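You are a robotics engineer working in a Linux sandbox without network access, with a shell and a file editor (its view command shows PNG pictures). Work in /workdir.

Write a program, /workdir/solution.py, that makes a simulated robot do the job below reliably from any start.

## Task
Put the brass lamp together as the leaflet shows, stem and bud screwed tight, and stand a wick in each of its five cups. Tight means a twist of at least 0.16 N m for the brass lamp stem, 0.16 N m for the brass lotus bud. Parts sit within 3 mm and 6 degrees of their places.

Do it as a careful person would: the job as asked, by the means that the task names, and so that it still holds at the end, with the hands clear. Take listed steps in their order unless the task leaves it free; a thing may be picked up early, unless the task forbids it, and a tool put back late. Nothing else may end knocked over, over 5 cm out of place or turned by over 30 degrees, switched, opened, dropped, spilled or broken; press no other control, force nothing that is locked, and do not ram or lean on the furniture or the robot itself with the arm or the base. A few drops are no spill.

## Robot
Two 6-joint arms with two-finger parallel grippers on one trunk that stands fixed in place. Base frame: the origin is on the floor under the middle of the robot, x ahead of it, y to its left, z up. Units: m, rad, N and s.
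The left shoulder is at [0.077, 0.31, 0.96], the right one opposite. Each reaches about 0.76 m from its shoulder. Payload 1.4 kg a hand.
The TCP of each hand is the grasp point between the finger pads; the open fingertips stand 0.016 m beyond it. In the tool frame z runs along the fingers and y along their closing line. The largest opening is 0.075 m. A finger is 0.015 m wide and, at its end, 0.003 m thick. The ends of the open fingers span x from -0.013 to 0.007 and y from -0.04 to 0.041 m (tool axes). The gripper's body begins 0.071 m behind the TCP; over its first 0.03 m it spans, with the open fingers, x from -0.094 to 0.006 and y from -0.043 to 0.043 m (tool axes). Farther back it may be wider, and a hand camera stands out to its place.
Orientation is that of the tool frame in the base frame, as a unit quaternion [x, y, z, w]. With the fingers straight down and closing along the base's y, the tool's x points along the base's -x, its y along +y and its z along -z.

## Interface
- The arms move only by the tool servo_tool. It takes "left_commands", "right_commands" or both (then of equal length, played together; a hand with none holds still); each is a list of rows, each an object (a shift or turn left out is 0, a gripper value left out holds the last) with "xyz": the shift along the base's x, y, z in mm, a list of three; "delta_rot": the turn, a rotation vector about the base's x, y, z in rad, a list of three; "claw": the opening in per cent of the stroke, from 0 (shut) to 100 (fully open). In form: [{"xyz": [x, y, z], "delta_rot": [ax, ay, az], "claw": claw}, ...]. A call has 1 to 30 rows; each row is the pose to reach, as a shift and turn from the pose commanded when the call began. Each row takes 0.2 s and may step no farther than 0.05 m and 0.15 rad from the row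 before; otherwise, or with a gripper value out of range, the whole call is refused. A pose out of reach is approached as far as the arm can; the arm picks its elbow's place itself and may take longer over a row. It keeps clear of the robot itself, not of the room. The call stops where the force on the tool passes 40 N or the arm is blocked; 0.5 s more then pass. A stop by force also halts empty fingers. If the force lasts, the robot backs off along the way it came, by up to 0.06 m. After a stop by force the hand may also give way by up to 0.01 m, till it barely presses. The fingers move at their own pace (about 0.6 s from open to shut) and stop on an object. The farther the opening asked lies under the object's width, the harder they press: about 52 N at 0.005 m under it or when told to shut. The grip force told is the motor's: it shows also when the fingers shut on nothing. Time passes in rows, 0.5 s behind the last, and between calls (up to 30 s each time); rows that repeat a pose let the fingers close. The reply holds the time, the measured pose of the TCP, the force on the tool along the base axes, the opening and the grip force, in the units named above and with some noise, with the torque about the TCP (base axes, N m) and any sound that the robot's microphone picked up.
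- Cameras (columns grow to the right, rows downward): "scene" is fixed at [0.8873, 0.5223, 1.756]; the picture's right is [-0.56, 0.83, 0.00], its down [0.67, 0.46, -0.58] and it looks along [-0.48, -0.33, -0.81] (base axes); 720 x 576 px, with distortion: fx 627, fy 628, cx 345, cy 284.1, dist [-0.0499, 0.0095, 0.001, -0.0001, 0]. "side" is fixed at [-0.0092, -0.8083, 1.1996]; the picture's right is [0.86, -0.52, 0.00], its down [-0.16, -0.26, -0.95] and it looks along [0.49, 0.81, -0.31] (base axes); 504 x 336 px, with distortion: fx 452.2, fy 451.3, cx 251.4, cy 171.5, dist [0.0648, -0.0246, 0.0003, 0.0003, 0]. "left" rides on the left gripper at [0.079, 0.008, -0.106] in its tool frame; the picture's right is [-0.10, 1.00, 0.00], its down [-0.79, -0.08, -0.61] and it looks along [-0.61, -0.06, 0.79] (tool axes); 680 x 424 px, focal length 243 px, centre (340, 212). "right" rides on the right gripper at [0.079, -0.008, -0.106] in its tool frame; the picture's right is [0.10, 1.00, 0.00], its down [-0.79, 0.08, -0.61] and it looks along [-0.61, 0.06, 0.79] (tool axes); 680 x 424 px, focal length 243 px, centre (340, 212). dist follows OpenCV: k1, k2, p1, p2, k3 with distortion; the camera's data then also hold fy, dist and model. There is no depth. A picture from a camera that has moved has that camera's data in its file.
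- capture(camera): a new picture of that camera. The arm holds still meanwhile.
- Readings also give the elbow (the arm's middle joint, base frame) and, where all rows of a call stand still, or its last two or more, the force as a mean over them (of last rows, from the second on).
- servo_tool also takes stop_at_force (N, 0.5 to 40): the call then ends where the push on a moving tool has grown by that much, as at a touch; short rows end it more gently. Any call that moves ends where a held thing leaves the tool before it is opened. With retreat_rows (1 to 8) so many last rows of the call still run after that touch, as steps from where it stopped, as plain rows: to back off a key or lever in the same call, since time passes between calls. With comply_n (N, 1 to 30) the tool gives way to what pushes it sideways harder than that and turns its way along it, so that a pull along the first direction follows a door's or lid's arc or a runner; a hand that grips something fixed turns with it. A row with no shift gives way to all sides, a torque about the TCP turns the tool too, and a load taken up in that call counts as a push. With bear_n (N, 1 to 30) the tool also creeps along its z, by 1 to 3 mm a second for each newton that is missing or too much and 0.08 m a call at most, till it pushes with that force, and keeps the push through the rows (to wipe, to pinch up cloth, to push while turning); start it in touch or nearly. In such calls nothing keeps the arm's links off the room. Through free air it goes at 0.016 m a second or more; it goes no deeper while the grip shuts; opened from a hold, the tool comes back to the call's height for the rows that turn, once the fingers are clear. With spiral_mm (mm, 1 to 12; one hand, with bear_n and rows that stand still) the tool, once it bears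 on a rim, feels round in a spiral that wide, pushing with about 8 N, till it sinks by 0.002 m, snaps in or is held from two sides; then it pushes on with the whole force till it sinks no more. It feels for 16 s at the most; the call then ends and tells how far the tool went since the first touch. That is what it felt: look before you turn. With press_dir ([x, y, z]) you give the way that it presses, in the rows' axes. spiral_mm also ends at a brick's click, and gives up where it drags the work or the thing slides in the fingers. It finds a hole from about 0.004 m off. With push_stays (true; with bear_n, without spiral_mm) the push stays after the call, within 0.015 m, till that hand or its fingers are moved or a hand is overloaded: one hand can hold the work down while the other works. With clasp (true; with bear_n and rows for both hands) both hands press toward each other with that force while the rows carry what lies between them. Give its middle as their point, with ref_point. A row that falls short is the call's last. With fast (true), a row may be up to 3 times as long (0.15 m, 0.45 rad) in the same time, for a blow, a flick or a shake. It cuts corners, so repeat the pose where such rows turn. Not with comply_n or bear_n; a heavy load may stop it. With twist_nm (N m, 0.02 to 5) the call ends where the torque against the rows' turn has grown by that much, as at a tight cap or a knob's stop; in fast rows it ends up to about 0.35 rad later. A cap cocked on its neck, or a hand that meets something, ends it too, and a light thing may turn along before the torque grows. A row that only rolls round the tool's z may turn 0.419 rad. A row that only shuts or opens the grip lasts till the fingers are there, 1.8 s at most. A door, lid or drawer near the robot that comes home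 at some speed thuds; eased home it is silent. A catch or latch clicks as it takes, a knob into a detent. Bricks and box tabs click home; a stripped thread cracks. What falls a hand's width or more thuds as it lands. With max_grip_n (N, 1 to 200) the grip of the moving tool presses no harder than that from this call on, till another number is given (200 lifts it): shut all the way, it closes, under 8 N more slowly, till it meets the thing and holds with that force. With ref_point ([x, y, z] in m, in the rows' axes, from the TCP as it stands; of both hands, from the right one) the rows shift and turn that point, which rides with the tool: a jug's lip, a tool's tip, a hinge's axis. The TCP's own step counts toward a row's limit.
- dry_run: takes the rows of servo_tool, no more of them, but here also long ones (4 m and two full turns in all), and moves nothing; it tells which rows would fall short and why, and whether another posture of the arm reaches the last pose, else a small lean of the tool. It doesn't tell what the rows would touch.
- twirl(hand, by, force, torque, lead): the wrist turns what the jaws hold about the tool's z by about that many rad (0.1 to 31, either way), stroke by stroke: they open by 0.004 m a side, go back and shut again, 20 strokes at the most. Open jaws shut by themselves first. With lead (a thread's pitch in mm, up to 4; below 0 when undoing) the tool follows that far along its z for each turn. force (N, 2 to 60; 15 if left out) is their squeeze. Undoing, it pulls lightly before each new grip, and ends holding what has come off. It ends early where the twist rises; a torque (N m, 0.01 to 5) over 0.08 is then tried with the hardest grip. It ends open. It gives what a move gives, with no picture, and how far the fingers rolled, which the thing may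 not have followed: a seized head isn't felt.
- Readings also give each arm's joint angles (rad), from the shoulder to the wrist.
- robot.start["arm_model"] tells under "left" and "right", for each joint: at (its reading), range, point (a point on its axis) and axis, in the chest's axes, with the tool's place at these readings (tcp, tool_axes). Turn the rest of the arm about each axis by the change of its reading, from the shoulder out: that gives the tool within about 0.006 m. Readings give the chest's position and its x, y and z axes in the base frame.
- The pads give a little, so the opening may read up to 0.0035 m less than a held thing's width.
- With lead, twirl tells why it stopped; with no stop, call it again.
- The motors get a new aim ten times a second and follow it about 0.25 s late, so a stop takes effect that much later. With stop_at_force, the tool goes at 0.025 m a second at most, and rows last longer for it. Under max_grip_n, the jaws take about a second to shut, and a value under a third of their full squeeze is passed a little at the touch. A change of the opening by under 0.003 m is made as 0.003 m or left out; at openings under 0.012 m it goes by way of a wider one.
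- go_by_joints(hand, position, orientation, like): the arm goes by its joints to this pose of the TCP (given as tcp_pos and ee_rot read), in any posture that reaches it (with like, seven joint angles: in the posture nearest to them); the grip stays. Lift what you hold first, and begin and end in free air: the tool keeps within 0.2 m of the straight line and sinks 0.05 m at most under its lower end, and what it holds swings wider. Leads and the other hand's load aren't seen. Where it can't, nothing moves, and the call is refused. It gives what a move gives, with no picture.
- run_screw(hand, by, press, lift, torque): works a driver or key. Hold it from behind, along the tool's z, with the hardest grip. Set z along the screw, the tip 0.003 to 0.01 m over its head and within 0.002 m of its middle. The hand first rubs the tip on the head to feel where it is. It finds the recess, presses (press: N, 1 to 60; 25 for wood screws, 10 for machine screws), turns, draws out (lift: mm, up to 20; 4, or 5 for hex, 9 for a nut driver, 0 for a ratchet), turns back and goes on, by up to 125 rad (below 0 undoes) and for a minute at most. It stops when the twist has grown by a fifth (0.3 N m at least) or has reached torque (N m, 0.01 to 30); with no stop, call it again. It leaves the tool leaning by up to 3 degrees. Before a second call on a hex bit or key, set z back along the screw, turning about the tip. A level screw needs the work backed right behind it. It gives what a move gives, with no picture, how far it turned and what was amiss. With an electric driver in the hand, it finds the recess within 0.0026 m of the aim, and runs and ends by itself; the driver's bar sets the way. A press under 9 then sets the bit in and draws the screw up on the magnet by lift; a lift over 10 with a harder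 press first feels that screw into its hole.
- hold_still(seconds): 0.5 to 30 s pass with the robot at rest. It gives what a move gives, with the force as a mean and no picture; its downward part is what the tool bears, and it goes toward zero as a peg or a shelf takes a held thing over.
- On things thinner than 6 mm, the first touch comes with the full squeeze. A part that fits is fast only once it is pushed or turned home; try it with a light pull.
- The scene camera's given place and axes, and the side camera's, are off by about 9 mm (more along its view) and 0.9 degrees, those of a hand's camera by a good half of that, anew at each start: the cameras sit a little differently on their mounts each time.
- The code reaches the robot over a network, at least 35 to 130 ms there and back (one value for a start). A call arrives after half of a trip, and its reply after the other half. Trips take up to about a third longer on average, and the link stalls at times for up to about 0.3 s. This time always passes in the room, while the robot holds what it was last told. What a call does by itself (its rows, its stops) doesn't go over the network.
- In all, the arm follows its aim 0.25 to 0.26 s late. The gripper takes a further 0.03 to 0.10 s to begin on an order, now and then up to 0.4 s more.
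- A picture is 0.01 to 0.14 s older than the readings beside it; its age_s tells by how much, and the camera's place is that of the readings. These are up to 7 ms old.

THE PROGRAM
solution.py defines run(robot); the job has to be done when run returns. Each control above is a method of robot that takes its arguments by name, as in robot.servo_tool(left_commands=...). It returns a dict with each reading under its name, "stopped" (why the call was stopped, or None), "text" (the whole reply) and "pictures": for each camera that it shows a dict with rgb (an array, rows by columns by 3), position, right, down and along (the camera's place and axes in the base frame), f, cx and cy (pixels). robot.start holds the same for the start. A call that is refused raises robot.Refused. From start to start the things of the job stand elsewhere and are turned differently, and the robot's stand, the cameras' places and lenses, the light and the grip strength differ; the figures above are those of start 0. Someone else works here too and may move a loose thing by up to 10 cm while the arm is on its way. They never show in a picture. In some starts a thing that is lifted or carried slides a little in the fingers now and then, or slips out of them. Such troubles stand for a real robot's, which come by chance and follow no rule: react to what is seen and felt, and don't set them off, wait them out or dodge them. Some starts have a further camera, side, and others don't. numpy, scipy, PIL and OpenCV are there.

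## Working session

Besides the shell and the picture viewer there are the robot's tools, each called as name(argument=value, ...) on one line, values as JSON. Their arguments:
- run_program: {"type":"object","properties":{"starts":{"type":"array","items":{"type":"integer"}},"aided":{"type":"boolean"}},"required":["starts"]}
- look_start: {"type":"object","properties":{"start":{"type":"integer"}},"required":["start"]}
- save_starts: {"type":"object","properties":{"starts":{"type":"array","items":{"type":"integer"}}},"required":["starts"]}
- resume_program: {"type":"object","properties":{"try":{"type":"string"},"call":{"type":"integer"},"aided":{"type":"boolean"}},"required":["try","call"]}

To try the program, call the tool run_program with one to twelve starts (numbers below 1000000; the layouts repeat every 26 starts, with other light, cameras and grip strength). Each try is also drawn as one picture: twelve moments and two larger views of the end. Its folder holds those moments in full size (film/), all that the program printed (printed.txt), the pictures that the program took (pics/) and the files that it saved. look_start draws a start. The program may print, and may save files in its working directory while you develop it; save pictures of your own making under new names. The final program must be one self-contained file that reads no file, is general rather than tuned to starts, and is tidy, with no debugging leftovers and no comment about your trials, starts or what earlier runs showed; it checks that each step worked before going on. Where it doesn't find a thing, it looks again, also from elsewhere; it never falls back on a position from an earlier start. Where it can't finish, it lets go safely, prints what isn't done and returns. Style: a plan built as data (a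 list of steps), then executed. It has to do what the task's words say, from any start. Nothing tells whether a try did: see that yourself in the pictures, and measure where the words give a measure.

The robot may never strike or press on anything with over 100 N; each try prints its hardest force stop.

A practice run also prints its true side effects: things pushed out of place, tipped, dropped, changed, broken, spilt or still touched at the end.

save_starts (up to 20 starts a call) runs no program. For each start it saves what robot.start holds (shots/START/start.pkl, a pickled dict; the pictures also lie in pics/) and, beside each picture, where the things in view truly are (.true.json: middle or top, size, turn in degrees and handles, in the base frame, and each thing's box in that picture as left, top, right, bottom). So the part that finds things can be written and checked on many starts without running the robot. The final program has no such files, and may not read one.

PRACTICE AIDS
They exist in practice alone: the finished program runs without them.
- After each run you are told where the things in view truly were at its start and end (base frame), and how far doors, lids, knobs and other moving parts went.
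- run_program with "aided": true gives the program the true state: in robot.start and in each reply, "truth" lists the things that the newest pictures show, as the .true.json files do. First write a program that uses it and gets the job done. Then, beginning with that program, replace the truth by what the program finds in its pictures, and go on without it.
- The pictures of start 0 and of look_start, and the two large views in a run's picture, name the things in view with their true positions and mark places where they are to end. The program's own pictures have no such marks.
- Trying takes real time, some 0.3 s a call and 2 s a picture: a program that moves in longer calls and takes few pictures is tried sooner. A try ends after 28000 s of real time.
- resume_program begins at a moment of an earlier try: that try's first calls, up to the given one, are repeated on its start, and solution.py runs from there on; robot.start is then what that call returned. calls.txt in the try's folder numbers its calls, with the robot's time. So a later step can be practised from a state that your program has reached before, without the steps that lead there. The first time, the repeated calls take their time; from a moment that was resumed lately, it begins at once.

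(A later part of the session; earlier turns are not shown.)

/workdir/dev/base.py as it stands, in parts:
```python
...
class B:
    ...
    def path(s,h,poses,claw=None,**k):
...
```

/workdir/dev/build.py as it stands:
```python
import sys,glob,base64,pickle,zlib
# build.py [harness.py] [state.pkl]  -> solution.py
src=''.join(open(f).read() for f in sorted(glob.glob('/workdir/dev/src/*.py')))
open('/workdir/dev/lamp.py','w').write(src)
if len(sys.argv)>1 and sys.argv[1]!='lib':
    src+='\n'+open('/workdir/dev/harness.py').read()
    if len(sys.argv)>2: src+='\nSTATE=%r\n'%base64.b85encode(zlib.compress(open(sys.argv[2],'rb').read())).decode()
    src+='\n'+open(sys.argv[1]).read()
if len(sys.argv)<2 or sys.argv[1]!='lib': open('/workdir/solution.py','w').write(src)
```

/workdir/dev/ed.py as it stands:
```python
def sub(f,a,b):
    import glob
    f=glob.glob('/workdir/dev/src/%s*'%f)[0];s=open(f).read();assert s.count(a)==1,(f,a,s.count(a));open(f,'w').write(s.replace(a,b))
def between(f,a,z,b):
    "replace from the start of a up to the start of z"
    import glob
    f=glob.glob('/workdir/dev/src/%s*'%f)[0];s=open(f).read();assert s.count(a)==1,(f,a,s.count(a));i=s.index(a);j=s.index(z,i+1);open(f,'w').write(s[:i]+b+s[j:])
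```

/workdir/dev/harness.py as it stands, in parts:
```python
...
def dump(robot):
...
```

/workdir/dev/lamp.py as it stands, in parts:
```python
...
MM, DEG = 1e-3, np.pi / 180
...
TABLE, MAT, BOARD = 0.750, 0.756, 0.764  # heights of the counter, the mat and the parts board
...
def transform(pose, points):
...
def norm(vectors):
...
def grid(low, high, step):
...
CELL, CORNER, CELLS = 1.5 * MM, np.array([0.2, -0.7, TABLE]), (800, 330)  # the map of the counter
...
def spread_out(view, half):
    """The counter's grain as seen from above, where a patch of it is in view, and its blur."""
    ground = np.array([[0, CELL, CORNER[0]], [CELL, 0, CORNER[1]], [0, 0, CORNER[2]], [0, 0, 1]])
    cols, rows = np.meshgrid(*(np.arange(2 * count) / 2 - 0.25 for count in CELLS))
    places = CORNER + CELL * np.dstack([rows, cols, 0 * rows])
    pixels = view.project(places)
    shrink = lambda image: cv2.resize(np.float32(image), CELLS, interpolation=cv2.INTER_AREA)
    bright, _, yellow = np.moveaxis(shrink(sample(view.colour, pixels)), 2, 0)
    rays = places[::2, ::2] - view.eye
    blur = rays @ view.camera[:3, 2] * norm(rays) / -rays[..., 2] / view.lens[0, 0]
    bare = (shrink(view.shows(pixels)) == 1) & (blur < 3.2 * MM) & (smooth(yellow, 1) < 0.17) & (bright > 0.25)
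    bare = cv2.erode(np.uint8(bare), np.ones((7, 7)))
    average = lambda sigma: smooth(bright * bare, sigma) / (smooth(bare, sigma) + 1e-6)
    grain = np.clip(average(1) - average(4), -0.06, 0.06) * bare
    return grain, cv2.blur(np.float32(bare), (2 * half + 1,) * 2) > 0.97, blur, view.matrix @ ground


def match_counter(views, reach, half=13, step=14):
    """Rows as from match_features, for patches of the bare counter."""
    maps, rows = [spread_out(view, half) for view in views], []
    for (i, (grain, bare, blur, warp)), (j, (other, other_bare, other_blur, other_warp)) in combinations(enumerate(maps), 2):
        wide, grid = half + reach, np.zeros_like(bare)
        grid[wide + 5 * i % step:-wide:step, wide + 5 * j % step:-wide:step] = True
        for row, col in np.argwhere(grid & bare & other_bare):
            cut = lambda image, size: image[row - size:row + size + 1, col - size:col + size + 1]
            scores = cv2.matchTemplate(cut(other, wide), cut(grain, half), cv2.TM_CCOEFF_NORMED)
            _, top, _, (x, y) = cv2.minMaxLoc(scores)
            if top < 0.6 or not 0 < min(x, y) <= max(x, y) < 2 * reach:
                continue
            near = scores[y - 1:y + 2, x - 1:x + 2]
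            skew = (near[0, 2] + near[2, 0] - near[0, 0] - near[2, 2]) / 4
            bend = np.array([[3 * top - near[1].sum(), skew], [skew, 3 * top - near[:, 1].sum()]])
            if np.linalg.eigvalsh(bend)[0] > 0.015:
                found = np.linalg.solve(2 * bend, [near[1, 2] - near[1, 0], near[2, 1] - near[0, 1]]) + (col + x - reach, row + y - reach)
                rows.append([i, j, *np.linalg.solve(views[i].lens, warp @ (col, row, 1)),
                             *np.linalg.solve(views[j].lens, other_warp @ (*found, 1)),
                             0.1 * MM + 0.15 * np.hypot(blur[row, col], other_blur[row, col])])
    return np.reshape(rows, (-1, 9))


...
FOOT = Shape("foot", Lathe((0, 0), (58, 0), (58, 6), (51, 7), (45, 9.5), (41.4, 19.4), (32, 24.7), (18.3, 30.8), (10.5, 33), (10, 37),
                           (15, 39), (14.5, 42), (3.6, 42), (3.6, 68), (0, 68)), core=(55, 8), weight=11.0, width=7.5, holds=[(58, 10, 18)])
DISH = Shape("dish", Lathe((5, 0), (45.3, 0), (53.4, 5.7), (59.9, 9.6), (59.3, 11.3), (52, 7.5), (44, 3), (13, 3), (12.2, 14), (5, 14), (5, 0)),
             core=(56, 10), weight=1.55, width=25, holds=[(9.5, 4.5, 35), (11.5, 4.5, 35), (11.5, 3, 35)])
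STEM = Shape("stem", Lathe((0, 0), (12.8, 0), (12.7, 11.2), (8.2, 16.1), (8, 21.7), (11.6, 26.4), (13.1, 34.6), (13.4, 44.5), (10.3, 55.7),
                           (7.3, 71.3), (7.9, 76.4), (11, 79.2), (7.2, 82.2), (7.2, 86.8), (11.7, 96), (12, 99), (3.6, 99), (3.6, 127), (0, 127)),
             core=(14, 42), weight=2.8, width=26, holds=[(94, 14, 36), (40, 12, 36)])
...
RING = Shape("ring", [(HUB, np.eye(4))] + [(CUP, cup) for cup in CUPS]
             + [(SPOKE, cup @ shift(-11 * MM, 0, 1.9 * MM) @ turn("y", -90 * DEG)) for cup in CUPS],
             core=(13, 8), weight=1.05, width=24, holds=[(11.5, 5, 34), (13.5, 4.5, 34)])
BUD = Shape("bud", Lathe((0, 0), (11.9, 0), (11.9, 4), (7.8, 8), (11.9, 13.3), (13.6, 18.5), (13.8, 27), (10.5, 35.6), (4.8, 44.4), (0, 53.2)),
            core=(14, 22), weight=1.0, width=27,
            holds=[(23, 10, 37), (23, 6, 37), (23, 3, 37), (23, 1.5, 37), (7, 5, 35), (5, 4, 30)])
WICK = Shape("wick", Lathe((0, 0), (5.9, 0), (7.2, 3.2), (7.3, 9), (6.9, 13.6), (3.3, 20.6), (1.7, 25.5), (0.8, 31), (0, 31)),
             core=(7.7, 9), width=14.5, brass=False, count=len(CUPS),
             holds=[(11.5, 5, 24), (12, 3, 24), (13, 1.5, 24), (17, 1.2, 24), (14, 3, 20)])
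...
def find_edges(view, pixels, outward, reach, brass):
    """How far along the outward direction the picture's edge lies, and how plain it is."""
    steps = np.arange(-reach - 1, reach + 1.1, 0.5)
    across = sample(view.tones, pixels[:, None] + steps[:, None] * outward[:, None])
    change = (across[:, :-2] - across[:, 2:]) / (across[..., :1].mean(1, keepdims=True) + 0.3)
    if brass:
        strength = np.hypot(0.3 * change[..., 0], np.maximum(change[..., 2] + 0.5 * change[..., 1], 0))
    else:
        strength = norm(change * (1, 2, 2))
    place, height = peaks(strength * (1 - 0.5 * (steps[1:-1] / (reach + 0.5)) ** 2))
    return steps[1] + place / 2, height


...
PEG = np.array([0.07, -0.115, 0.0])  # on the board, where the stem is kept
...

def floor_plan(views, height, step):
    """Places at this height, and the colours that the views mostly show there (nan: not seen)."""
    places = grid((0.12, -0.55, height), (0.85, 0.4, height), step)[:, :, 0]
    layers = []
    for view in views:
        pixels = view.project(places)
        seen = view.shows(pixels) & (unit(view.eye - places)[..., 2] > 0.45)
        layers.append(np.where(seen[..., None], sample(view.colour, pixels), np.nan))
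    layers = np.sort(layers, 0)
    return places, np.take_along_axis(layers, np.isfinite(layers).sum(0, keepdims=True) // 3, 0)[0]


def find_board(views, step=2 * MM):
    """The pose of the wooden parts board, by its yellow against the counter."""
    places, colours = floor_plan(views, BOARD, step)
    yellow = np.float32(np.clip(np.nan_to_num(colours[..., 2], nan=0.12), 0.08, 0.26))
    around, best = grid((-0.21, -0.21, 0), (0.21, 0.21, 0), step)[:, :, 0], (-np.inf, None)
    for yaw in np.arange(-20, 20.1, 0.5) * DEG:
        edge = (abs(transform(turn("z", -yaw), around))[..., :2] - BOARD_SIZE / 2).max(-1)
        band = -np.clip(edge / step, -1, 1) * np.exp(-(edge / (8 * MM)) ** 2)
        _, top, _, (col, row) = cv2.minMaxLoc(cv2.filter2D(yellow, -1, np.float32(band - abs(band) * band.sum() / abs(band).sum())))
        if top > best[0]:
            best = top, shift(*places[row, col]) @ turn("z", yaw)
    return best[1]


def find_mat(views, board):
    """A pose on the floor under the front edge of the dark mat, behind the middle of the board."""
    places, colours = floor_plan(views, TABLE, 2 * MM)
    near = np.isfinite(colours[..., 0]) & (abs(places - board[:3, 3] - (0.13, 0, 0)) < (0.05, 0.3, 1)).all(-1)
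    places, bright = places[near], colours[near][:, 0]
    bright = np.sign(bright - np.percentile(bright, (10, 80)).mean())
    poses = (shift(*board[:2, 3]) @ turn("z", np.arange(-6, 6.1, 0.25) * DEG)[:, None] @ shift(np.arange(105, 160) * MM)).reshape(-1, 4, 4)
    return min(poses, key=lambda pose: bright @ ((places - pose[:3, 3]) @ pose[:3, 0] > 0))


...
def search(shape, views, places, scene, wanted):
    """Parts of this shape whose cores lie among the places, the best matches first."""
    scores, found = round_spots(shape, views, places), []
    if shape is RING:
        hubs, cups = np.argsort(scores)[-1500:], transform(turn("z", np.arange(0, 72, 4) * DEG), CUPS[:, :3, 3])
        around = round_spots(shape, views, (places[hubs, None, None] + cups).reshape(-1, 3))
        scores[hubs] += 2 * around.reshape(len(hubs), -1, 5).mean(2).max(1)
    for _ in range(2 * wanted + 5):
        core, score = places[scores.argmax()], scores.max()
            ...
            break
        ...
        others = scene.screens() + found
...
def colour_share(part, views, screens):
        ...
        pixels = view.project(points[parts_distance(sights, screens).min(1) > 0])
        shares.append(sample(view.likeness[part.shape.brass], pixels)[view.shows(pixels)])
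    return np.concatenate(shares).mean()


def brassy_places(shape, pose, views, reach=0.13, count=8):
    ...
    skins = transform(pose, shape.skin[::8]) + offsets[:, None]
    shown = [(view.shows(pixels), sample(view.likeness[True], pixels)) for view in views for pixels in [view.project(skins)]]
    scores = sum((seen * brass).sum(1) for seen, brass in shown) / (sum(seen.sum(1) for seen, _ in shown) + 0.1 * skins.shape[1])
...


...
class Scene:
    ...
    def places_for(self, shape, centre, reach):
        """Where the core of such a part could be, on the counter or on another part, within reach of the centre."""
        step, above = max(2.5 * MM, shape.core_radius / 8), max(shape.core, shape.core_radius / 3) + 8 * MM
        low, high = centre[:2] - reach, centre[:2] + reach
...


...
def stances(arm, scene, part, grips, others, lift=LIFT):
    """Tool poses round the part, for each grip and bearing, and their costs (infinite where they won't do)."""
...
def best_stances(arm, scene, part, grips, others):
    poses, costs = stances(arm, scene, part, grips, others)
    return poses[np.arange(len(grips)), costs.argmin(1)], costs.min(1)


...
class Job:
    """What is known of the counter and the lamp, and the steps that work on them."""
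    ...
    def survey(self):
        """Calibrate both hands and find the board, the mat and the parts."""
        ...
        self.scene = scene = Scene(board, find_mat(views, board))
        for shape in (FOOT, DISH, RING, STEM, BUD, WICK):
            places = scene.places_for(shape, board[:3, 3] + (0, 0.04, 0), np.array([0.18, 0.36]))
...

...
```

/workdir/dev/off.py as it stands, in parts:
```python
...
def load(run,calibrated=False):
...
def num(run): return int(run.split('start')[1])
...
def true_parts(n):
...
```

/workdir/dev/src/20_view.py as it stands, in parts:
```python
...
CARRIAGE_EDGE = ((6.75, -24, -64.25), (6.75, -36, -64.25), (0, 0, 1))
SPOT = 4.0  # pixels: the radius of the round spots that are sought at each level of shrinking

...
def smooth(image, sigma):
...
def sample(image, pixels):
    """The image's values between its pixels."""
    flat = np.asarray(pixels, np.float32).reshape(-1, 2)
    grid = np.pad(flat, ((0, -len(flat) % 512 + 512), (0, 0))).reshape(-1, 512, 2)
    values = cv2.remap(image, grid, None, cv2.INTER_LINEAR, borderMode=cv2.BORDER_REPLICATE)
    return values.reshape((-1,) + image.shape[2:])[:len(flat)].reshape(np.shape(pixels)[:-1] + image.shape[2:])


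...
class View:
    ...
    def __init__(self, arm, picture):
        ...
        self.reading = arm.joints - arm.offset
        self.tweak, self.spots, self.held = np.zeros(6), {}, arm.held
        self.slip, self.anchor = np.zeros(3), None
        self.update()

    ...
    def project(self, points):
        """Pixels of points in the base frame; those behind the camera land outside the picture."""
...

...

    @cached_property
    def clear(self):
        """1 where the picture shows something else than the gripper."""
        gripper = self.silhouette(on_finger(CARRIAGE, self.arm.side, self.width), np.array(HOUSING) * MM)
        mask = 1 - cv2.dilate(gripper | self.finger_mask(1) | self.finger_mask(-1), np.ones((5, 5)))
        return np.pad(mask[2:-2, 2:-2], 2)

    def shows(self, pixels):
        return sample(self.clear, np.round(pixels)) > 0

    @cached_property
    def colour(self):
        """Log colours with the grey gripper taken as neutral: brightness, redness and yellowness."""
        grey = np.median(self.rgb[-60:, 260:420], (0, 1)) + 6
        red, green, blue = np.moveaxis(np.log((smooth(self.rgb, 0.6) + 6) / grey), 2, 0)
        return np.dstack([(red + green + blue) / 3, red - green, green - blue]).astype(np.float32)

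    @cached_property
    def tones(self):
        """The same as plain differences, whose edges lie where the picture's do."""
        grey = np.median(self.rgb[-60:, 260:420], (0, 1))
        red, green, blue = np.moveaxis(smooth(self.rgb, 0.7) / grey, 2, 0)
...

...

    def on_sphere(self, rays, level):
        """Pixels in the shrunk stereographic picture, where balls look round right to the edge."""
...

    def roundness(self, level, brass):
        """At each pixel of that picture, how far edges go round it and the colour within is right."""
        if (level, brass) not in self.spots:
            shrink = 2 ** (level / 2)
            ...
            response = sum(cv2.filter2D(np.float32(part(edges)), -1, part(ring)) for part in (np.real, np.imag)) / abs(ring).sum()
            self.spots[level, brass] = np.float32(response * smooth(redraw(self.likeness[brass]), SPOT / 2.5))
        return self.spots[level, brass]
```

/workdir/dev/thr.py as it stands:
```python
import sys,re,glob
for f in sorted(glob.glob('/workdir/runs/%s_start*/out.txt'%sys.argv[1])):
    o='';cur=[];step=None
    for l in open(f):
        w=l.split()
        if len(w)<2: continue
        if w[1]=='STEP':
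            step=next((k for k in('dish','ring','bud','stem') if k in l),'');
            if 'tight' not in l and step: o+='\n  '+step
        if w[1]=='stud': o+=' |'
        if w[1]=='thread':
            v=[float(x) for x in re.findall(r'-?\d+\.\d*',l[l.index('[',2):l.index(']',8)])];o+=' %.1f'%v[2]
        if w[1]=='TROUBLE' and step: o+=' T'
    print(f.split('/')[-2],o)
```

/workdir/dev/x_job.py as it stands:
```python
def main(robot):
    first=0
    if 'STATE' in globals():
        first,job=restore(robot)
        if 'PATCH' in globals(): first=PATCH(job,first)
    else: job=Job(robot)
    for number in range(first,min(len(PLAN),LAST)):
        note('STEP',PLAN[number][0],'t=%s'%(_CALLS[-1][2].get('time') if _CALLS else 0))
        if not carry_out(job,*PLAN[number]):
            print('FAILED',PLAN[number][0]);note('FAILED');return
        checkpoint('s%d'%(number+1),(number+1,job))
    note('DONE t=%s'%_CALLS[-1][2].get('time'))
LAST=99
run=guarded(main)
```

```bash
cd /workdir/dev; cat > /tmp/e1.py <<'EOF'
import sys;sys.path.insert(0,'/workdir/dev')
from ed import *
sub('20','''    values = cv2.remap(image, grid,''','''    values = cv2.remap(np.asarray(image, np.float32), grid,''')
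sub('20','''        self.tweak, self.spots, self.held = np.zeros(6), {}, arm.held
''','''        self.tweak, self.held = np.zeros(6), arm.held
''')
sub('20','''SPOT = 4.0 ''','''CONTRASTS = np.float32([(1 / 3, 1 / 3, 1 / 3), (1, -1, 0), (0, 1, -1)]).T  # brightness, redness and yellowness from red, green and blue
SPOT = 4.0 ''')
between('20','''    @cached_property
    def colour(self):''','''    def on_sphere(''','''    @cached_property
    def grey(self):
        """The gripper's colour, which is taken as neutral."""
        return np.float32(np.median(self.rgb[-60:, 260:420], (0, 1)))

    @cached_property
    def colour(self):
        """Brightness, redness and yellowness, on a log scale."""
        return np.float16(np.log((smooth(self.rgb, 0.6) + 6) / (self.grey + 6)) @ CONTRASTS)

    @cached_property
    def tones(self):
        """The same on a plain scale, on which edges lie where the picture's do."""
        return smooth(self.rgb, 0.7) / self.grey @ CONTRASTS

    def likeness(self, brass):
        """How much each pixel has the colour of brass, or else of cotton."""
        ramp = lambda k, low, high: np.clip((np.float32(self.colour[..., k]) - low) / (high - low), 0, 1)
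        return ramp(2, 0.3, 0.5) * ramp(1, -0.05, 0.05) if brass else ramp(2, 0.38, 0.22) * ramp(1, -0.2, -0.08) * ramp(0, -0.2, 0.2)

''')
s=open('src/20_view.py').read();i=s.index('        if (level, brass) not in self.spots:')
body=s[i:].split('\n')[1:-2]
body=[l[4:] for l in body]
body[-1]=body[-1].replace('self.spots[level, brass] = np.float32(response * smooth(redraw(self.likeness[brass]), SPOT / 2.5))','return response * smooth(redraw(self.likeness(brass)), SPOT / 2.5)')
open('src/20_view.py','w').write(s[:i]+'\n'.join(body)+'\n')
sub('50','view.likeness[part.shape.brass]','view.likeness(part.brass)')
sub('50','view.likeness[True]','view.likeness(True)')
sub('50','''        layers.append(np.where(seen[..., None], sample(view.colour, pixels), np.nan))
    layers = np.sort(layers, 0)
    return places, np.take_along_axis(layers, np.isfinite(layers).sum(0, keepdims=True) // 3, 0)[0]''','''        layers.append(np.where(seen, sample(view.colour[..., contrast], pixels), np.nan))
    layers = np.sort(layers, 0)
    return places, np.take_along_axis(layers, np.isfinite(layers).sum(0, keepdims=True) // 3, 0)[0]''')
sub('50','''def floor_plan(views, height, step):
    """Places at this height, and the colours that the views mostly show there (nan: not seen)."""''','''def floor_plan(views, height, step, contrast):
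    """Places at this height, and one contrast of the colour that the views mostly show there (nan: not seen)."""''')
sub('50','''    places, colours = floor_plan(views, BOARD, step)
    yellow = np.float32(np.clip(np.nan_to_num(colours[..., 2], nan=0.12), 0.08, 0.26))''','''    places, yellow = floor_plan(views, BOARD, step, YELLOW)
    yellow = np.clip(np.nan_to_num(yellow, nan=0.12), 0.08, 0.26)''')
sub('50','''    places, colours = floor_plan(views, TABLE, 2 * MM)
    near = np.isfinite(colours[..., 0]) &''','''    places, bright = floor_plan(views, TABLE, 2 * MM, BRIGHT)
    near = np.isfinite(bright) &''')
sub('50','colours[near][:, 0]','bright[near]')
sub('20','''CONTRASTS = np.float32([(1 / 3, 1 / 3, 1 / 3), (1, -1, 0), (0, 1, -1)]).T  # brightness, redness and yellowness from red, green and blue
''','''BRIGHT, RED, YELLOW = range(3)
CONTRASTS = np.float32([(1 / 3, 1 / 3, 1 / 3), (1, -1, 0), (0, 1, -1)]).T  # these three from a picture's red, green and blue
''')
sub('20','''        return ramp(2, 0.3, 0.5) * ramp(1, -0.05, 0.05) if brass else ramp(2, 0.38, 0.22) * ramp(1, -0.2, -0.08) * ramp(0, -0.2, 0.2)
''','''        if brass:
            return ramp(YELLOW, 0.3, 0.5) * ramp(RED, -0.05, 0.05)
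        return ramp(YELLOW, 0.38, 0.22) * ramp(RED, -0.2, -0.08) * ramp(BRIGHT, -0.2, 0.2)
''')
sub('40','''        strength = np.hypot(0.3 * change[..., 0], np.maximum(change[..., 2] + 0.5 * change[..., 1], 0))''','''        strength = np.hypot(0.3 * change[..., BRIGHT], np.maximum(change[..., YELLOW] + 0.5 * change[..., RED], 0))''')
sub('30','''    cols, rows = np.meshgrid(*(np.arange(2 * count) / 2 - 0.25 for count in CELLS))
    places = CORNER + CELL * np.dstack([rows, cols, 0 * rows])
    pixels = view.project(places)
    shrink = lambda image: cv2.resize(np.float32(image), CELLS, interpolation=cv2.INTER_AREA)
    bright, _, yellow = np.moveaxis(shrink(sample(view.colour, pixels)), 2, 0)
    rays = places[::2, ::2] - view.eye
    blur = rays @ view.camera[:3, 2] * norm(rays) / -rays[..., 2] / view.lens[0, 0]
    bare = (shrink(view.shows(pixels)) == 1) & (blur < 3.2 * MM) & (smooth(yellow, 1) < 0.17) & (bright > 0.25)
''','''    halved = view.matrix @ ground @ [[0.5, 0, -0.25], [0, 0.5, -0.25], [0, 0, 1]]

    def from_above(image):
        fine = cv2.warpPerspective(np.float32(image), halved, np.multiply(CELLS, 2), flags=cv2.INTER_LINEAR | cv2.WARP_INVERSE_MAP)
        return cv2.resize(fine, CELLS, interpolation=cv2.INTER_AREA)

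    bright, yellow = from_above(view.colour[..., BRIGHT]), from_above(view.colour[..., YELLOW])
    rays = CORNER - view.eye + CELL * grid((0, 0, 0), (CELLS[1] - 1, CELLS[0] - 1, 0), 1)[:, :, 0]
    blur = np.float32(rays @ view.camera[:3, 2] * norm(rays) / -rays[..., 2] / view.lens[0, 0])
    bare = (from_above(view.clear) > 0.9) & (0 < blur) & (blur < 3.2 * MM) & (smooth(yellow, 1) < 0.17) & (bright > 0.25)
''')
sub('30','''        wide, grid = half + reach, np.zeros_like(bare)
        grid[wide + 5 * i % step:-wide:step, wide + 5 * j % step:-wide:step] = True
        for row, col in np.argwhere(grid & bare & other_bare):''','''        wide, chosen = half + reach, np.zeros_like(bare)
        chosen[wide + 5 * i % step:-wide:step, wide + 5 * j % step:-wide:step] = True
        for row, col in np.argwhere(chosen & bare & other_bare):''')
sub('20','''    grid = np.pad(flat, ((0, -len(flat) % 512 + 512), (0, 0))).reshape(-1, 512, 2)
    values = cv2.remap(np.asarray(image, np.float32), grid,''','''    block = np.pad(flat, ((0, -len(flat) % 512 + 512), (0, 0))).reshape(-1, 512, 2)
    values = cv2.remap(np.asarray(image, np.float32), block,''')
EOF
python /tmp/e1.py; tail -16 src/20_view.py; python build.py lib;export OMP_NUM_THREADS=1 OPENBLAS_NUM_THREADS=1; python mem.py 025_start3
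```

```text
        """Pixels in the shrunk stereographic picture, where balls look round right to the edge."""
        return (2 * self.lens[0, 0] * rays[:, :2] / (norm(rays) + rays[:, 2])[:, None] + (260, 190)) * 2 ** (-level / 2)

    def roundness(self, level, brass):
        """At each pixel of that picture, how far edges go round it and the colour within is right."""
        shrink = 2 ** (level / 2)
        flat = (np.dstack(np.meshgrid(np.arange(0, 520, shrink), np.arange(0, 380, shrink))) - (260, 190)) / (2 * self.lens[0, 0])
        pixels = 2 * flat / np.maximum(1 - (flat ** 2).sum(2, keepdims=True), 0.1) * self.lens[0, 0] + self.lens[:2, 2]
        redraw = lambda image: sample(smooth(image, 0.5 * shrink), pixels)
        colour = redraw(self.colour) * np.float32((0.5, 0.5, 1) if brass else (1, 2, 2))
        slopes = cv2.Sobel(colour, -1, 1, 0) / 8 + 1j * cv2.Sobel(colour, -1, 0, 1) / 8
        edges = (slopes ** 2).sum(2) / ((abs(slopes) ** 2).sum(2) + (0.05 if brass else 0.025) ** 2)
        offsets = np.arange(-6, 7) + 1j * np.arange(-6, 7)[:, None] + 1e-9
        ring = np.exp(-(abs(offsets) - SPOT) ** 2) * (offsets / abs(offsets)) ** 2
        response = sum(cv2.filter2D(np.float32(part(edges)), -1, part(ring)) for part in (np.real, np.imag)) / abs(ring).sum()
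        return response * smooth(redraw(self.likeness(brass)), SPOT / 2.5)
import rss 97 hwm 98
find_fingers rss 128 hwm 213 0.2s
find_fingers rss 119 hwm 211 0.1s
match_features rss 147 hwm 213 2.7s
match_counter rss 227 hwm 227 1.2s
match_counter rss 228 hwm 228 1.0s
calibrate rss 228 hwm 228 5.5s
find_board rss 232 hwm 232 0.9s
find_mat rss 232 hwm 232 0.4s
search rss 232 hwm 232 0.9s
search rss 239 hwm 239 0.9s
search rss 299 hwm 299 5.1s
search rss 344 hwm 383 6.1s
search rss 313 hwm 313 2.8s
search rss 326 hwm 326 4.0s
end rss 188 hwm 326
foot [0.4407 0.0703 0.7841] 0.91
dish [ 0.4941 -0.1126  0.7716] 0.97
ring [ 0.4574 -0.2324  0.7723] 0.94
stem [ 0.5213 -0.3137  0.8281] 0.94
bud [ 0.581  -0.2958  0.7625] 0.83
wick [ 0.3676 -0.2444  0.78  ] 0.96
wick [ 0.393  -0.1501  0.78  ] 0.92
wick [ 0.3129 -0.1126  0.7575] 0.90
wick [ 0.4059 -0.1023  0.7802] 0.89
wick [ 0.5757 -0.2282  0.7657] 0.81
route rss 205 hwm 205 0.7502513190000002
route rss 231 hwm 262 2.0829361790000007
route rss 188 hwm 303 3.853268777999997
```

```bash
cd /workdir/dev; cat > /tmp/e2.py <<'EOF'
import sys;sys.path.insert(0,'/workdir/dev')
from ed import *
sub('50','step, above = max(2.5 * MM, shape.core_radius / 8),','step, above = np.clip(shape.core_radius / 4, 2.5 * MM, 7 * MM),')
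sub('60','''    poses, costs = stances(arm, scene, part, grips, others)
    return poses[np.arange(len(grips)), costs.argmin(1)], costs.min(1)''','''    batches = [stances(arm, scene, part, grips[k:k + 20], others) for k in range(0, len(grips), 20)]
    poses, costs = map(np.concatenate, zip(*batches))
    return poses[np.arange(len(grips)), costs.argmin(1)], costs.min(1)''')
EOF
python /tmp/e2.py; python build.py lib;export OMP_NUM_THREADS=1 OPENBLAS_NUM_THREADS=1; python mem.py 025_start3 | tail -21
cat > surv.py <<'EOF'
# replay the surveys of logged runs and compare with the truth
import sys,pickle,os
import lamp
from lamp import *
from off import true_parts,num
for run in sys.argv[1:]:
    f='/tmp/short_%s.pkl'%run
    if not os.path.exists(f):
        L=pickle.load(open(f'/workdir/runs/{run}/log.pkl','rb'));L['views']=L['views'][:17];L['calls']=L['calls'][:36];pickle.dump(L,open(f,'wb'))
    L=pickle.load(open(f,'rb'))
    class R:
        Refused=KeyError
        def __init__(s): s.start=dict(L['start'],pictures=L['cams']);s.i=0;s.v=0
        def servo_tool(s,**k): s.i+=1;return L['calls'][s.i-1][2]
        def capture(s,camera):
            s.i+=1;s.v+=1;d=L['views'][s.v-1];return dict(pictures={camera:dict(d['pic'],rgb=cv2.imdecode(d['png'],1))})
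    job=Job(R());job.survey();T=true_parts(num(run));o=[]
    for p in job.scene.parts: o.append('%s %.0f/%.2f'%(p.shape.name[0],min(norm(p.middle-t.middle) for t in T if t.shape is p.shape)*1e3,p.match))
    print(run,len(o),' '.join(o),flush=True)
EOF
(timeout 560 python surv.py $(cd ../runs; ls -d 024_*) > /tmp/s1.txt 2>&1 &); timeout 500 python surv.py 025_start{59,65,70,73} $(cd ../runs; ls -d 023_* | head -4); sleep 15; cat /tmp/s1.txt
```

```text
find_mat rss 248 hwm 248 0.4s
search rss 248 hwm 248 0.9s
search rss 248 hwm 248 0.9s
search rss 282 hwm 282 4.9s
search rss 321 hwm 321 2.5s
search rss 272 hwm 272 4.6s
search rss 322 hwm 322 4.0s
end rss 193 hwm 322
foot [0.4409 0.0704 0.7842] 0.90
dish [ 0.4941 -0.1126  0.7716] 0.97
ring [ 0.4574 -0.2324  0.7723] 0.94
stem [ 0.5213 -0.3137  0.828 ] 0.94
bud [ 0.5783 -0.2871  0.7707] 0.63
wick [ 0.3676 -0.2444  0.78  ] 0.96
wick [ 0.393  -0.1501  0.78  ] 0.92
wick [ 0.3129 -0.1126  0.7575] 0.90
wick [ 0.4059 -0.1023  0.7802] 0.89
wick [ 0.5757 -0.2282  0.7657] 0.81
route rss 193 hwm 193 0.8269939400000013
route rss 193 hwm 193 2.7483620690000024
route rss 193 hwm 193 4.281208899000003
025_start59 10 f 8/0.89 d 7/0.93 r 12/0.90 s 8/0.96 b 9/0.96 w 10/0.95 w 8/0.94 w 10/0.90 w 8/0.85 w 6/0.80
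025_start65 10 f 8/0.91 d 10/0.96 r 5/0.94 s 9/0.95 b 10/0.97 w 10/0.93 w 10/0.93 w 10/0.91 w 10/0.89 w 10/0.86
025_start70 10 f 3/0.89 d 3/0.97 r 2/0.95 s 3/0.95 b 3/0.91 w 3/0.95 w 3/0.93 w 3/0.91 w 4/0.82 w 4/0.81
025_start73 10 f 1/0.93 d 2/0.97 r 4/0.96 s 3/0.94 b 4/0.92 w 2/0.92 w 3/0.88 w 3/0.87 w 3/0.87 w 4/0.78
023_start1 10 f 3/0.92 d 5/0.97 r 4/0.90 s 7/0.89 b 6/0.96 w 6/0.95 w 5/0.90 w 5/0.89 w 6/0.83 w 5/0.81
023_start12 10 f 8/0.93 d 6/0.93 r 2/0.92 s 5/0.94 b 5/0.97 w 5/0.94 w 5/0.93 w 5/0.93 w 5/0.88 w 6/0.82
023_start14 10 f 4/0.94 d 4/0.90 r 1/0.94 s 5/0.95 b 5/0.96 w 5/0.95 w 5/0.91 w 5/0.90 w 5/0.87 w 5/0.77
023_start2 10 f 6/0.93 d 4/0.94 r 3/0.87 s 5/0.92 b 5/0.98 w 5/0.93 w 5/0.91 w 4/0.87 w 4/0.84 w 5/0.79
024_start1 10 f 3/0.92 d 5/0.97 r 4/0.90 s 6/0.91 b 5/0.95 w 6/0.93 w 4/0.90 w 5/0.87 w 4/0.86 w 6/0.81
024_start19 9 f 2/0.92 d 3/0.96 r 2/0.93 b 4/0.98 w 4/0.93 w 4/0.91 w 3/0.89 w 4/0.83 w 6/0.77
024_start22 10 f 4/0.94 d 4/0.90 r 5/0.93 s 5/0.92 b 5/0.96 w 4/0.93 w 4/0.92 w 5/0.90 w 5/0.90 w 4/0.81
024_start3 10 f 5/0.90 d 3/0.97 r 7/0.94 s 3/0.94 b 5/0.90 w 3/0.95 w 2/0.93 w 3/0.90 w 3/0.88 w 2/0.86
024_start35 10 f 6/0.92 d 7/0.90 r 6/0.87 s 9/0.95 b 6/0.96 w 9/0.93 w 7/0.92 w 7/0.88 w 8/0.86 w 8/0.84
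024_start4 10 f 6/0.91 d 5/0.96 r 2/0.86 s 6/0.94 b 6/0.89 w 6/0.91 w 6/0.90 w 6/0.86 w 6/0.86 w 6/0.85
024_start40 10 f 4/0.92 d 4/0.96 r 2/0.95 s 5/0.94 b 4/0.95 w 5/0.94 w 5/0.91 w 5/0.90 w 5/0.87 w 4/0.77
024_start5 10 f 9/0.93 d 9/0.93 r 13/0.91 s 9/0.93 b 8/0.96 w 8/0.93 w 8/0.93 w 8/0.90 w 9/0.88 w 11/0.78
```

```bash
cd /workdir/dev; grep -h "spot stem\|spot bud" ../runs/024_start19/out.txt | head -12; echo; grep -h "spot bud" ../runs/025_start3/out.txt | head; echo; for r in ../runs/02[345]*; do echo $(basename $r) $(grep -c "spot stem" <(grep '^\[36\]' $r/out.txt)) $(grep -c "spot bud" <(grep '^\[36\]' $r/out.txt)) $(grep -A11 "survey" $r/out.txt | grep -c "^   "); done | column -c 160
```

```text
[36] spot stem [ 0.4445 -0.256   0.764 ] 0.44 0.29 94 0.33
[36] spot stem [ 0.3595 -0.081   0.7765] 0.43 0.35 36 0.46
[36] spot stem [ 0.4445 -0.0535  0.774 ] 0.38 0.42 38 0.51
[36] spot stem [ 0.4445 -0.1085  0.774 ] 0.36 0.33 0 0.40
[36] spot stem [ 0.392  -0.126   0.7765] 0.35 0.34 0 0.37
[36] spot stem [ 0.4545 -0.261   0.759 ] 0.32 0.30 39 0.37
[36] spot stem [ 0.432 -0.256  0.764] 0.32 0.32 40 0.43
[36] spot bud [ 0.4445 -0.256   0.764 ] 0.44 0.98 97 0.79
[41] spot stem [ 0.422  -0.0631  0.8215] 0.17 0.33 94 0.72
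[41] spot stem [ 0.4395 -0.071   0.784 ] 0.16 0.49 113 0.65
[41] spot stem [ 0.4545 -0.0631  0.824 ] 0.16 0.40 77 0.38
[41] spot stem [ 0.4195 -0.0756  0.8265] 0.15 0.43 101 0.73

[36] spot bud [ 0.582  -0.2835  0.769 ] 0.42 0.77 56 0.81
[36] spot bud [ 0.587  -0.2935  0.764 ] 0.36 0.84 112 0.79
bash: column: command not found
```

```bash
cd /workdir/dev; python thr.py 025 2>&1 | tail -30; python tq.py 025 | tail -12; python wk.py 025 | tail -8; python slips.py 025 | tail; grep -h TROUBLE ../runs/025*/out.txt
```

```text
  stem | -1.3 -8.0 |
  ring | -2.5 -6.6 -27.0 |
  bud | -0.2 0.7 | -0.7 -3.4 |
025_start4 
025_start54 
025_start59 
  dish T | -1.4 -6.6 -27.0 |
  stem | -1.8 -6.8 |
  ring | -0.6 -5.0 -26.4 |
  bud | -1.1 -3.2 |
025_start62 
025_start63 
025_start65 
  dish | -1.2 -4.8 -26.7 |
  stem | -1.3 -7.3 |
  ring | -2.1 -6.9 -28.4 |
  bud | -1.7 -3.8 |
025_start69 
025_start70 
  dish | -2.9 -8.0 -28.1 |
  stem | -1.3 -7.6 |
  ring | -1.7 -5.6 -27.7 |
  bud T T | -1.4 -4.3 |
025_start72 
025_start73 
  dish | -2.4 -5.3 -28.6 |
  stem | -1.2 -5.4 |
  ring | -2.1 -7.0 -28.5 |
  bud | -1.4 -0.1 | -0.8 -3.4 |
025_start75 
_start3 stem max early 0.02 16.8:-0.02(79) 17.2:0.06(27) 17.7:0.05(27) 18.2:0.00(26) 18.6:0.04(27) 19.1:0.28(25) 19.5:0.41(15)
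_start3 bud max early 0.06 34.9:0.07(99) 36.7:0.00(100) 37.1:-0.05(25) 37.5:0.01(25) 38.0:0.05(25) 38.4:0.27(20) 38.8:0.34(3)
[47] TROUBLE put the dish on the foot the dish is no longer there
[471] TROUBLE stand wick 1 in a cup the wick can't be put down in this grip
[473] TROUBLE stand wick 1 in a cup the wick can't be put down in this grip
[256] TROUBLE stand the bud on the stem the bud can't be put down in this grip
[258] TROUBLE stand the bud on the stem the bud can't be put down in this grip
[505] TROUBLE stand wick 1 in a cup the arm was stopped: row 3 (row 3: the arm would meet the robot's body; short by 0.009 m and 0.035 rad)Traceback (most recent call last):
  File "/workdir/dev/tq.py", line 3, in <module>
    L=pickle.load(open(run+'/log.pkl','rb'));rows={}
                  ~~~~^^^^^^^^^^^^^^^^^^^^^
FileNotFoundError: [Errno 2] No such file or directory: '/workdir/runs/025_start4/log.pkl'
Traceback (most recent call last):
  File "/workdir/dev/wk.py", line 4, in <module>
    L=pickle.load(open(d+'/log.pkl','rb'));C=L['calls'];on=False
                  ~~~~^^^^^^^^^^^^^^^^^^^
FileNotFoundError: [Errno 2] No such file or directory: '/workdir/runs/025_start4/log.pkl'
```

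```bash
cd /workdir/runs; for d in 025_start{4,54,62,63,69,72,75}; do rm -rf $d; done; cd ../dev; python tq.py 025 | tail -12; python wk.py 025 | tail -8; python slips.py 025 | tail; awk -F'[][]' '$2>=240 && $2<=290' ../runs/025_start70/out.txt | grep -v "move\|approach" | cut -c1-170; echo; awk -F'[][]' '$2>=455 && $2<=500' ../runs/025_start59/out.txt | grep -v "move\|approach" | cut -c1-170
```

```text
_start3 stem max early 0.02 16.8:-0.02(79) 17.2:0.06(27) 17.7:0.05(27) 18.2:0.00(26) 18.6:0.04(27) 19.1:0.28(25) 19.5:0.41(15)
_start3 bud max early 0.06 34.9:0.07(99) 36.7:0.00(100) 37.1:-0.05(25) 37.5:0.01(25) 38.0:0.05(25) 38.4:0.27(20) 38.8:0.34(3)
start59 stem max early 0.03 17.5:-0.01(99) 17.9:0.00(25) 18.3:0.02(25) 18.8:0.05(25) 19.2:0.02(25) 19.6:0.43(20) 20.1:0.48(3)
start59 bud max early 0.01 34.9:-0.03(100) 36.7:-0.04(100) 37.1:0.00(24) 37.5:0.04(25) 38.0:0.11(25) 38.4:0.17(15) 38.8:0.46(5)
start65 stem max early 0.06 16.8:0.03(30) 17.3:0.00(30) 17.8:0.01(30) 18.3:-0.02(30) 18.8:0.07(30) 19.4:0.26(16) 19.9:0.33(9)
start65 bud max early 0.06 34.6:0.03(110) 36.5:0.01(109) 37.0:-0.04(27) 37.4:0.04(27) 37.9:0.05(27) 38.4:0.28(19) 38.9:0.43(4)
start70 stem max early 0.05 18.8:0.03(25) 19.2:0.10(24) 19.6:0.22(15) 20.1:0.25(4) 20.5:0.21(-0) 20.9:0.38(1) 21.4:0.34(-0)
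start70 bud max early 0.08 34.6:0.04(90) 36.1:0.04(90) 36.7:0.00(30) 37.2:0.05(30) 37.7:0.02(30) 38.2:0.31(27) 38.7:0.46(5)
start73 stem max early 0.07 15.7:-0.01(90) 17.3:0.00(89) 17.8:-0.01(29) 18.3:0.01(30) 18.8:0.03(30) 19.4:0.39(23) 19.9:0.26(10)
start73 bud max early 0.07 36.3:0.02(79) 36.8:0.04(27) 37.2:0.04(26) 37.7:0.03(27) 38.2:0.15(25) 38.6:0.30(14) 39.1:0.40(10)

 [0.656 0.161 1.5   1.08  0.415 0.205 0.5   0.   ] [1.141 0.685 1.414 0.891 1.174 0.661 0.    0.   ] [0.3 0.4 0.5 0.8 0.9 1.1 1.1 1.1 1.1 1.1 1.2 1.3 1.4 1.5 1.5 1.6 1.6 1.6 1.6 1.7 1.8 1.9 1.9 2.  2.3]
[245] refind bud [  0.3   0.4   0.2  -8.  -20.6  15.2] tilt 86 match 0.94 colour 0.70 [75, 76]
[245] route bud right 10.2 [-0.354  0.612 -0.707  0.006 -0.01   0.029] 37 
[247] refind bud [ 1.3 -0.5 -1.6  8.3 12.7 21.1] tilt 86 match 0.88 colour 0.71 [75, 76, 77]
[249] gripped bud 25.8 [ 0.5 -0.1  0.3 -1.  -2.4 -1.1]
[256] lamp [-2.   2.3  0.7 -1.6  4.5 -1.6] match 0.93 [78, 79]
[256] ring [ 0.9 -1.5  1.5  2.4  5.6  5.4] match 0.92
[256] held bud [ 0.6  0.  -1.  45.9 17.2 25.1] match 0.77 w 25.8 [79]
[256] TROUBLE stand the bud on the stem the bud can't be put down in this grip
[258] TROUBLE stand the bud on the stem the bud can't be put down in this grip
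[262] held bud [  0.4   0.9  -0.4  -3.4   3.3 -19.9] match 0.75 w 25.8 [80]
[264] down [ 1.   0.9 -0.9  3.2 -3.3  0.7] rise 0.0
[274] refind bud [  0.7  -4.9  -0.6 -21.3  21.3  19. ] tilt 89 match 0.90 colour 0.86 [81, 82]
[274] route bud left 1.2 [-0.483  0.837 -0.259  0.003 -0.005  0.025] 37 
[276] refind bud [ 0.   0.  -2.8 -8.1  7.3  3.2] tilt 88 match 0.95 colour 0.92 [81, 82, 83]
[280] gripped bud 25.5 [ 0.6 -0.3  0.7  3.5 -1.5 -2.9]
[286] lamp [-1.2 -3.3  1.  -2.7  1.3  0.1] match 0.92 [84, 85]
[286] ring [ 2.3  1.6 -0.1 -0.7  8.   6.2] match 0.74
[286] held bud [ -1.6  -0.5  -0.1   0.7 -22.7  -7.3] match 0.87 w 25.5 [85]
[288] lamp [ 2.1  1.7 -0.8 -3.4  2.6  1.1] match 0.92 [84, 85, 86]
[288] ring [ 0.9  0.1  0.6  1.9  3.2 -9.9] match 0.75
[288] held bud [-0.4 -0.1 -0.3 -5.  -1.1 -0. ] match 0.92 w 25.5 [86]
[288] stud [ 0.4 -0.3 -0.1 -4.6  3.3 -0.2] 0.92 [-3.1 -2.3 22.7]
[289] thread 2 [-3.3  0.  -1.4] [ 0.7 -0.3  1.6]
[290] thread 2 [ 1.5 -0.2 -4.3] [-1.9  0.5 -1. ]

[455] checkpoint s8
[455] STEP stand wick 1 in a cup t=973.1
[461] refind wick [   0.1   -0.7   -2.4   13.  -126.9   -4.4] tilt 60 match 0.95 colour 0.87 [139, 140]
[461] route wick right 10.9 [ 0.951  0.168  0.259 -0.013 -0.002  0.014] 20 
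[463] refind wick [ -1.6   0.7   3.    6.3 -13.5  -7.7] tilt 59 match 0.96 colour 0.86 [139, 140, 141]
[465] gripped wick 13.3 [ 1.1  0.1  0.6 -2.4  0.3 -1.4]
[471] lamp [-1.7  1.6  0.8  1.2 -0.2 -0.1] match 0.82 [142, 143]
[471] ring [  0.1   0.3   0.    4.1   7.2 -28.5] match 0.86
[471] held wick [-0.5  0.9 -1.1 -9.5 23.4  2.1] match 0.87 w 13.3 [143]
[471] TROUBLE stand wick 1 in a cup the wick can't be put down in this grip
[473] TROUBLE stand wick 1 in a cup the wick can't be put down in this grip
[477] held wick [ -0.3  -0.1   0.2  10.8 -10.7  10.2] match 0.90 w 13.4 [144]
[479] down [-0.8  0.   1.1  1.9  1.5  5. ] rise 0.0
[486] refind wick [  2.6   0.4  -0.2 -60.9  61.2  11. ] tilt 95 match 0.95 colour 0.98 [145, 146]
[486] route wick left 5.0 [ 0.985  0.174  0.    -0.013 -0.002  0.016] 24 
[491] refind wick [ 0.5 -0.9  0.3  7.  -5.3  9.5] tilt 94 match 0.95 colour 0.96 [145, 146, 147]
[494] gripped wick 13.6 [-0.6 -0.4 -1.8  0.9  1.4  2.3]
[500] lamp [ 1.2 -0.1 -0.1 -1.4 -2.1 -1.3] match 0.90 [148, 149]
[500] ring [-0.5  0.3  0.8 -0.6 -3.   5.5] match 0.89
[500] held wick [ -1.2  -0.2   2.   10.9 -26.1  -7.1] match 0.73 w 13.4 [149]
```

```bash
cd /workdir/dev; cat > /tmp/e3.py <<'EOF'
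import sys;sys.path.insert(0,'/workdir/dev')
from ed import *
sub('50','step, above = np.clip(shape.core_radius / 4, 2.5 * MM, 7 * MM),','step, above = max(2.5 * MM, shape.core_radius / 8, shape.core / 12),')
sub('50','for _ in range(2 * wanted + 5):','for _ in range(2 * wanted + 7):')
sub('70','for shape in (FOOT, DISH, RING, STEM, BUD, WICK):','for shape in (FOOT, DISH, RING, BUD, STEM, WICK):')
EOF
python /tmp/e3.py; python build.py lib;export OMP_NUM_THREADS=1 OPENBLAS_NUM_THREADS=1; python mem.py 025_start3 | tail -21 | head -8
(timeout 560 python surv.py $(cd ../runs; ls -d 024_*) > /tmp/s1.txt 2>&1 &); timeout 500 python surv.py 025_start{3,59,65,70,73} $(cd ../runs; ls -d 023_* | tail -4); sleep 5; cat /tmp/s1.txt
```

```text
find_mat rss 251 hwm 251 0.4s
search rss 252 hwm 252 1.0s
search rss 252 hwm 252 0.9s
search rss 292 hwm 292 5.0s
search rss 294 hwm 294 6.6s
search rss 315 hwm 315 2.2s
search rss 304 hwm 304 4.0s
end rss 240 hwm 304
025_start3 10 f 5/0.91 d 3/0.97 r 7/0.94 b 8/0.74 s 4/0.94 w 3/0.96 w 3/0.92 w 2/0.90 w 3/0.89 w 4/0.81
025_start59 10 f 8/0.89 d 7/0.93 r 12/0.90 b 9/0.88 s 8/0.96 w 10/0.95 w 8/0.94 w 10/0.90 w 8/0.85 w 6/0.80
025_start65 10 f 9/0.91 d 10/0.96 r 5/0.94 b 10/0.97 s 9/0.95 w 10/0.93 w 10/0.93 w 10/0.91 w 10/0.89 w 10/0.86
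025_start70 10 f 3/0.90 d 3/0.97 r 2/0.95 b 2/0.87 s 3/0.95 w 3/0.95 w 3/0.93 w 3/0.91 w 4/0.82 w 4/0.81
025_start73 10 f 2/0.93 d 2/0.97 r 4/0.96 b 5/0.68 s 3/0.95 w 2/0.92 w 3/0.88 w 3/0.87 w 3/0.87 w 4/0.78
023_start4 9 f 6/0.91 d 6/0.96 r 3/0.87 s 5/0.95 w 6/0.91 w 6/0.91 w 5/0.88 w 6/0.87 w 7/0.86
023_start5 10 f 9/0.93 d 8/0.93 r 12/0.91 b 8/0.95 s 9/0.92 w 8/0.95 w 7/0.94 w 7/0.93 w 7/0.91 w 8/0.89
023_start8 10 f 5/0.92 d 5/0.97 r 1/0.95 b 4/0.94 s 5/0.91 w 5/0.93 w 5/0.92 w 5/0.91 w 5/0.90 w 5/0.77
023_start9 10 f 6/0.92 d 8/0.93 r 7/0.94 b 7/0.95 s 10/0.96 w 8/0.90 w 8/0.88 w 9/0.86 w 10/0.86 w 8/0.85
024_start1 10 f 3/0.90 d 5/0.97 r 4/0.90 b 5/0.90 s 6/0.91 w 6/0.93 w 4/0.90 w 5/0.87 w 4/0.86 w 6/0.81
024_start19 10 f 2/0.92 d 3/0.96 r 2/0.93 b 4/0.98 s 3/0.92 w 4/0.93 w 4/0.91 w 3/0.89 w 4/0.83 w 4/0.82
024_start22 10 f 4/0.94 d 4/0.90 r 5/0.93 b 5/0.96 s 5/0.92 w 4/0.93 w 4/0.92 w 5/0.90 w 5/0.90 w 4/0.81
024_start3 10 f 4/0.91 d 3/0.97 r 7/0.94 b 6/0.82 s 3/0.95 w 3/0.95 w 2/0.93 w 3/0.90 w 3/0.88 w 2/0.86
024_start35 10 f 6/0.92 d 7/0.90 r 6/0.87 b 6/0.96 s 9/0.95 w 9/0.93 w 7/0.92 w 7/0.88 w 8/0.86 w 8/0.84
024_start4 9 f 6/0.91 d 5/0.96 r 2/0.86 b 73/0.58 w 6/0.91 w 6/0.90 w 6/0.86 w 6/0.86 w 6/0.85
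024_start40 10 f 4/0.92 d 4/0.96 r 2/0.95 b 4/0.94 s 5/0.94 w 5/0.94 w 5/0.91 w 5/0.90 w 5/0.87 w 4/0.77
024_start5 10 f 9/0.93 d 9/0.93 r 13/0.91 b 8/0.96 s 9/0.93 w 8/0.93 w 8/0.93 w 8/0.90 w 9/0.88 w 11/0.78
```

```bash
cd /workdir/dev; cat > /tmp/e3.py <<'EOF'
import sys;sys.path.insert(0,'/workdir/dev')
from ed import *
sub('50','step, above = max(2.5 * MM, shape.core_radius / 8, shape.core / 12),','step, above = max(2.5 * MM, shape.core_radius / 8),')
sub('70','''for shape in (FOOT, DISH, RING, BUD, STEM, WICK):
            places = scene.places_for(shape, board[:3, 3] + (0, 0.04, 0), np.array([0.18, 0.36]))
            scene.parts += search(shape, views, places, scene, shape.count)''','''for shape in (FOOT, DISH, RING, STEM, BUD, WICK):
            centre, reach = (transform(board, PEG), 0.05) if shape is STEM else (board[:3, 3] + (0, 0.04, 0), np.array([0.18, 0.36]))
            scene.parts += search(shape, views, scene.places_for(shape, centre, reach), scene, shape.count)''')
EOF
python /tmp/e3.py; python build.py lib;export OMP_NUM_THREADS=1 OPENBLAS_NUM_THREADS=1; python mem.py 025_start3 | tail -21 | head -8
(timeout 560 python surv.py $(cd ../runs; ls -d 024_*) > /tmp/s1.txt 2>&1 &); timeout 500 python surv.py 025_start{3,59,65,70,73} $(cd ../runs; ls -d 023_* | tail -4); sleep 5; cat /tmp/s1.txt
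```

```text
find_mat rss 253 hwm 253 0.4s
search rss 253 hwm 253 1.0s
search rss 260 hwm 260 1.0s
search rss 323 hwm 323 5.3s
search rss 323 hwm 323 1.2s
search rss 323 hwm 323 2.9s
search rss 332 hwm 332 4.2s
end rss 254 hwm 332
025_start3 10 f 5/0.91 d 3/0.97 r 7/0.94 s 4/0.94 b 6/0.83 w 3/0.96 w 3/0.92 w 2/0.90 w 3/0.89 w 4/0.81
025_start59 10 f 8/0.89 d 7/0.93 r 12/0.90 s 8/0.96 b 9/0.88 w 10/0.95 w 8/0.94 w 10/0.90 w 8/0.85 w 6/0.80
025_start65 10 f 9/0.91 d 10/0.96 r 5/0.94 s 9/0.95 b 10/0.97 w 10/0.93 w 10/0.93 w 10/0.91 w 10/0.89 w 10/0.86
025_start70 10 f 3/0.90 d 3/0.97 r 2/0.95 s 3/0.95 b 3/0.91 w 3/0.95 w 3/0.93 w 3/0.91 w 4/0.82 w 4/0.81
025_start73 10 f 2/0.93 d 2/0.97 r 4/0.96 s 3/0.94 b 4/0.94 w 2/0.92 w 3/0.88 w 3/0.87 w 3/0.87 w 4/0.78
023_start4 10 f 6/0.91 d 6/0.96 r 3/0.87 s 5/0.95 b 6/0.88 w 6/0.91 w 6/0.91 w 5/0.88 w 6/0.87 w 7/0.86
023_start5 10 f 9/0.93 d 8/0.93 r 12/0.91 s 9/0.92 b 8/0.95 w 8/0.95 w 7/0.94 w 7/0.93 w 7/0.91 w 8/0.89
023_start8 10 f 5/0.92 d 5/0.97 r 1/0.95 s 5/0.91 b 4/0.94 w 5/0.93 w 5/0.92 w 5/0.91 w 5/0.90 w 5/0.77
023_start9 10 f 6/0.92 d 8/0.93 r 7/0.94 s 10/0.96 b 7/0.95 w 8/0.90 w 8/0.88 w 9/0.86 w 10/0.86 w 8/0.85
024_start1 10 f 3/0.90 d 5/0.97 r 4/0.90 s 6/0.90 b 5/0.95 w 6/0.93 w 4/0.90 w 5/0.87 w 4/0.86 w 6/0.81
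024_start19 10 f 2/0.92 d 3/0.96 r 2/0.93 s 3/0.92 b 4/0.98 w 4/0.93 w 4/0.91 w 3/0.89 w 4/0.83 w 4/0.82
024_start22 10 f 4/0.94 d 4/0.90 r 5/0.93 s 5/0.93 b 5/0.96 w 4/0.93 w 4/0.92 w 5/0.90 w 5/0.90 w 4/0.81
024_start3 10 f 4/0.91 d 3/0.97 r 7/0.94 s 3/0.94 b 8/0.71 w 3/0.95 w 2/0.93 w 3/0.90 w 3/0.88 w 2/0.86
024_start35 10 f 6/0.92 d 7/0.90 r 6/0.87 s 9/0.95 b 6/0.96 w 9/0.93 w 7/0.92 w 7/0.88 w 8/0.86 w 8/0.84
024_start4 10 f 6/0.91 d 5/0.96 r 2/0.86 s 6/0.94 b 6/0.90 w 6/0.91 w 6/0.90 w 6/0.86 w 6/0.86 w 6/0.85
024_start40 10 f 4/0.92 d 4/0.96 r 2/0.95 s 5/0.94 b 4/0.94 w 4/0.94 w 5/0.91 w 5/0.90 w 5/0.87 w 4/0.77
024_start5 10 f 9/0.93 d 9/0.93 r 13/0.91 s 9/0.93 b 8/0.96 w 8/0.93 w 8/0.93 w 8/0.90 w 9/0.88 w 11/0.78
```

```bash
cd /workdir/dev; python build.py x_job.py && rm -rf src_bak7 && cp -r src src_bak7
```

```text
(no output)
```

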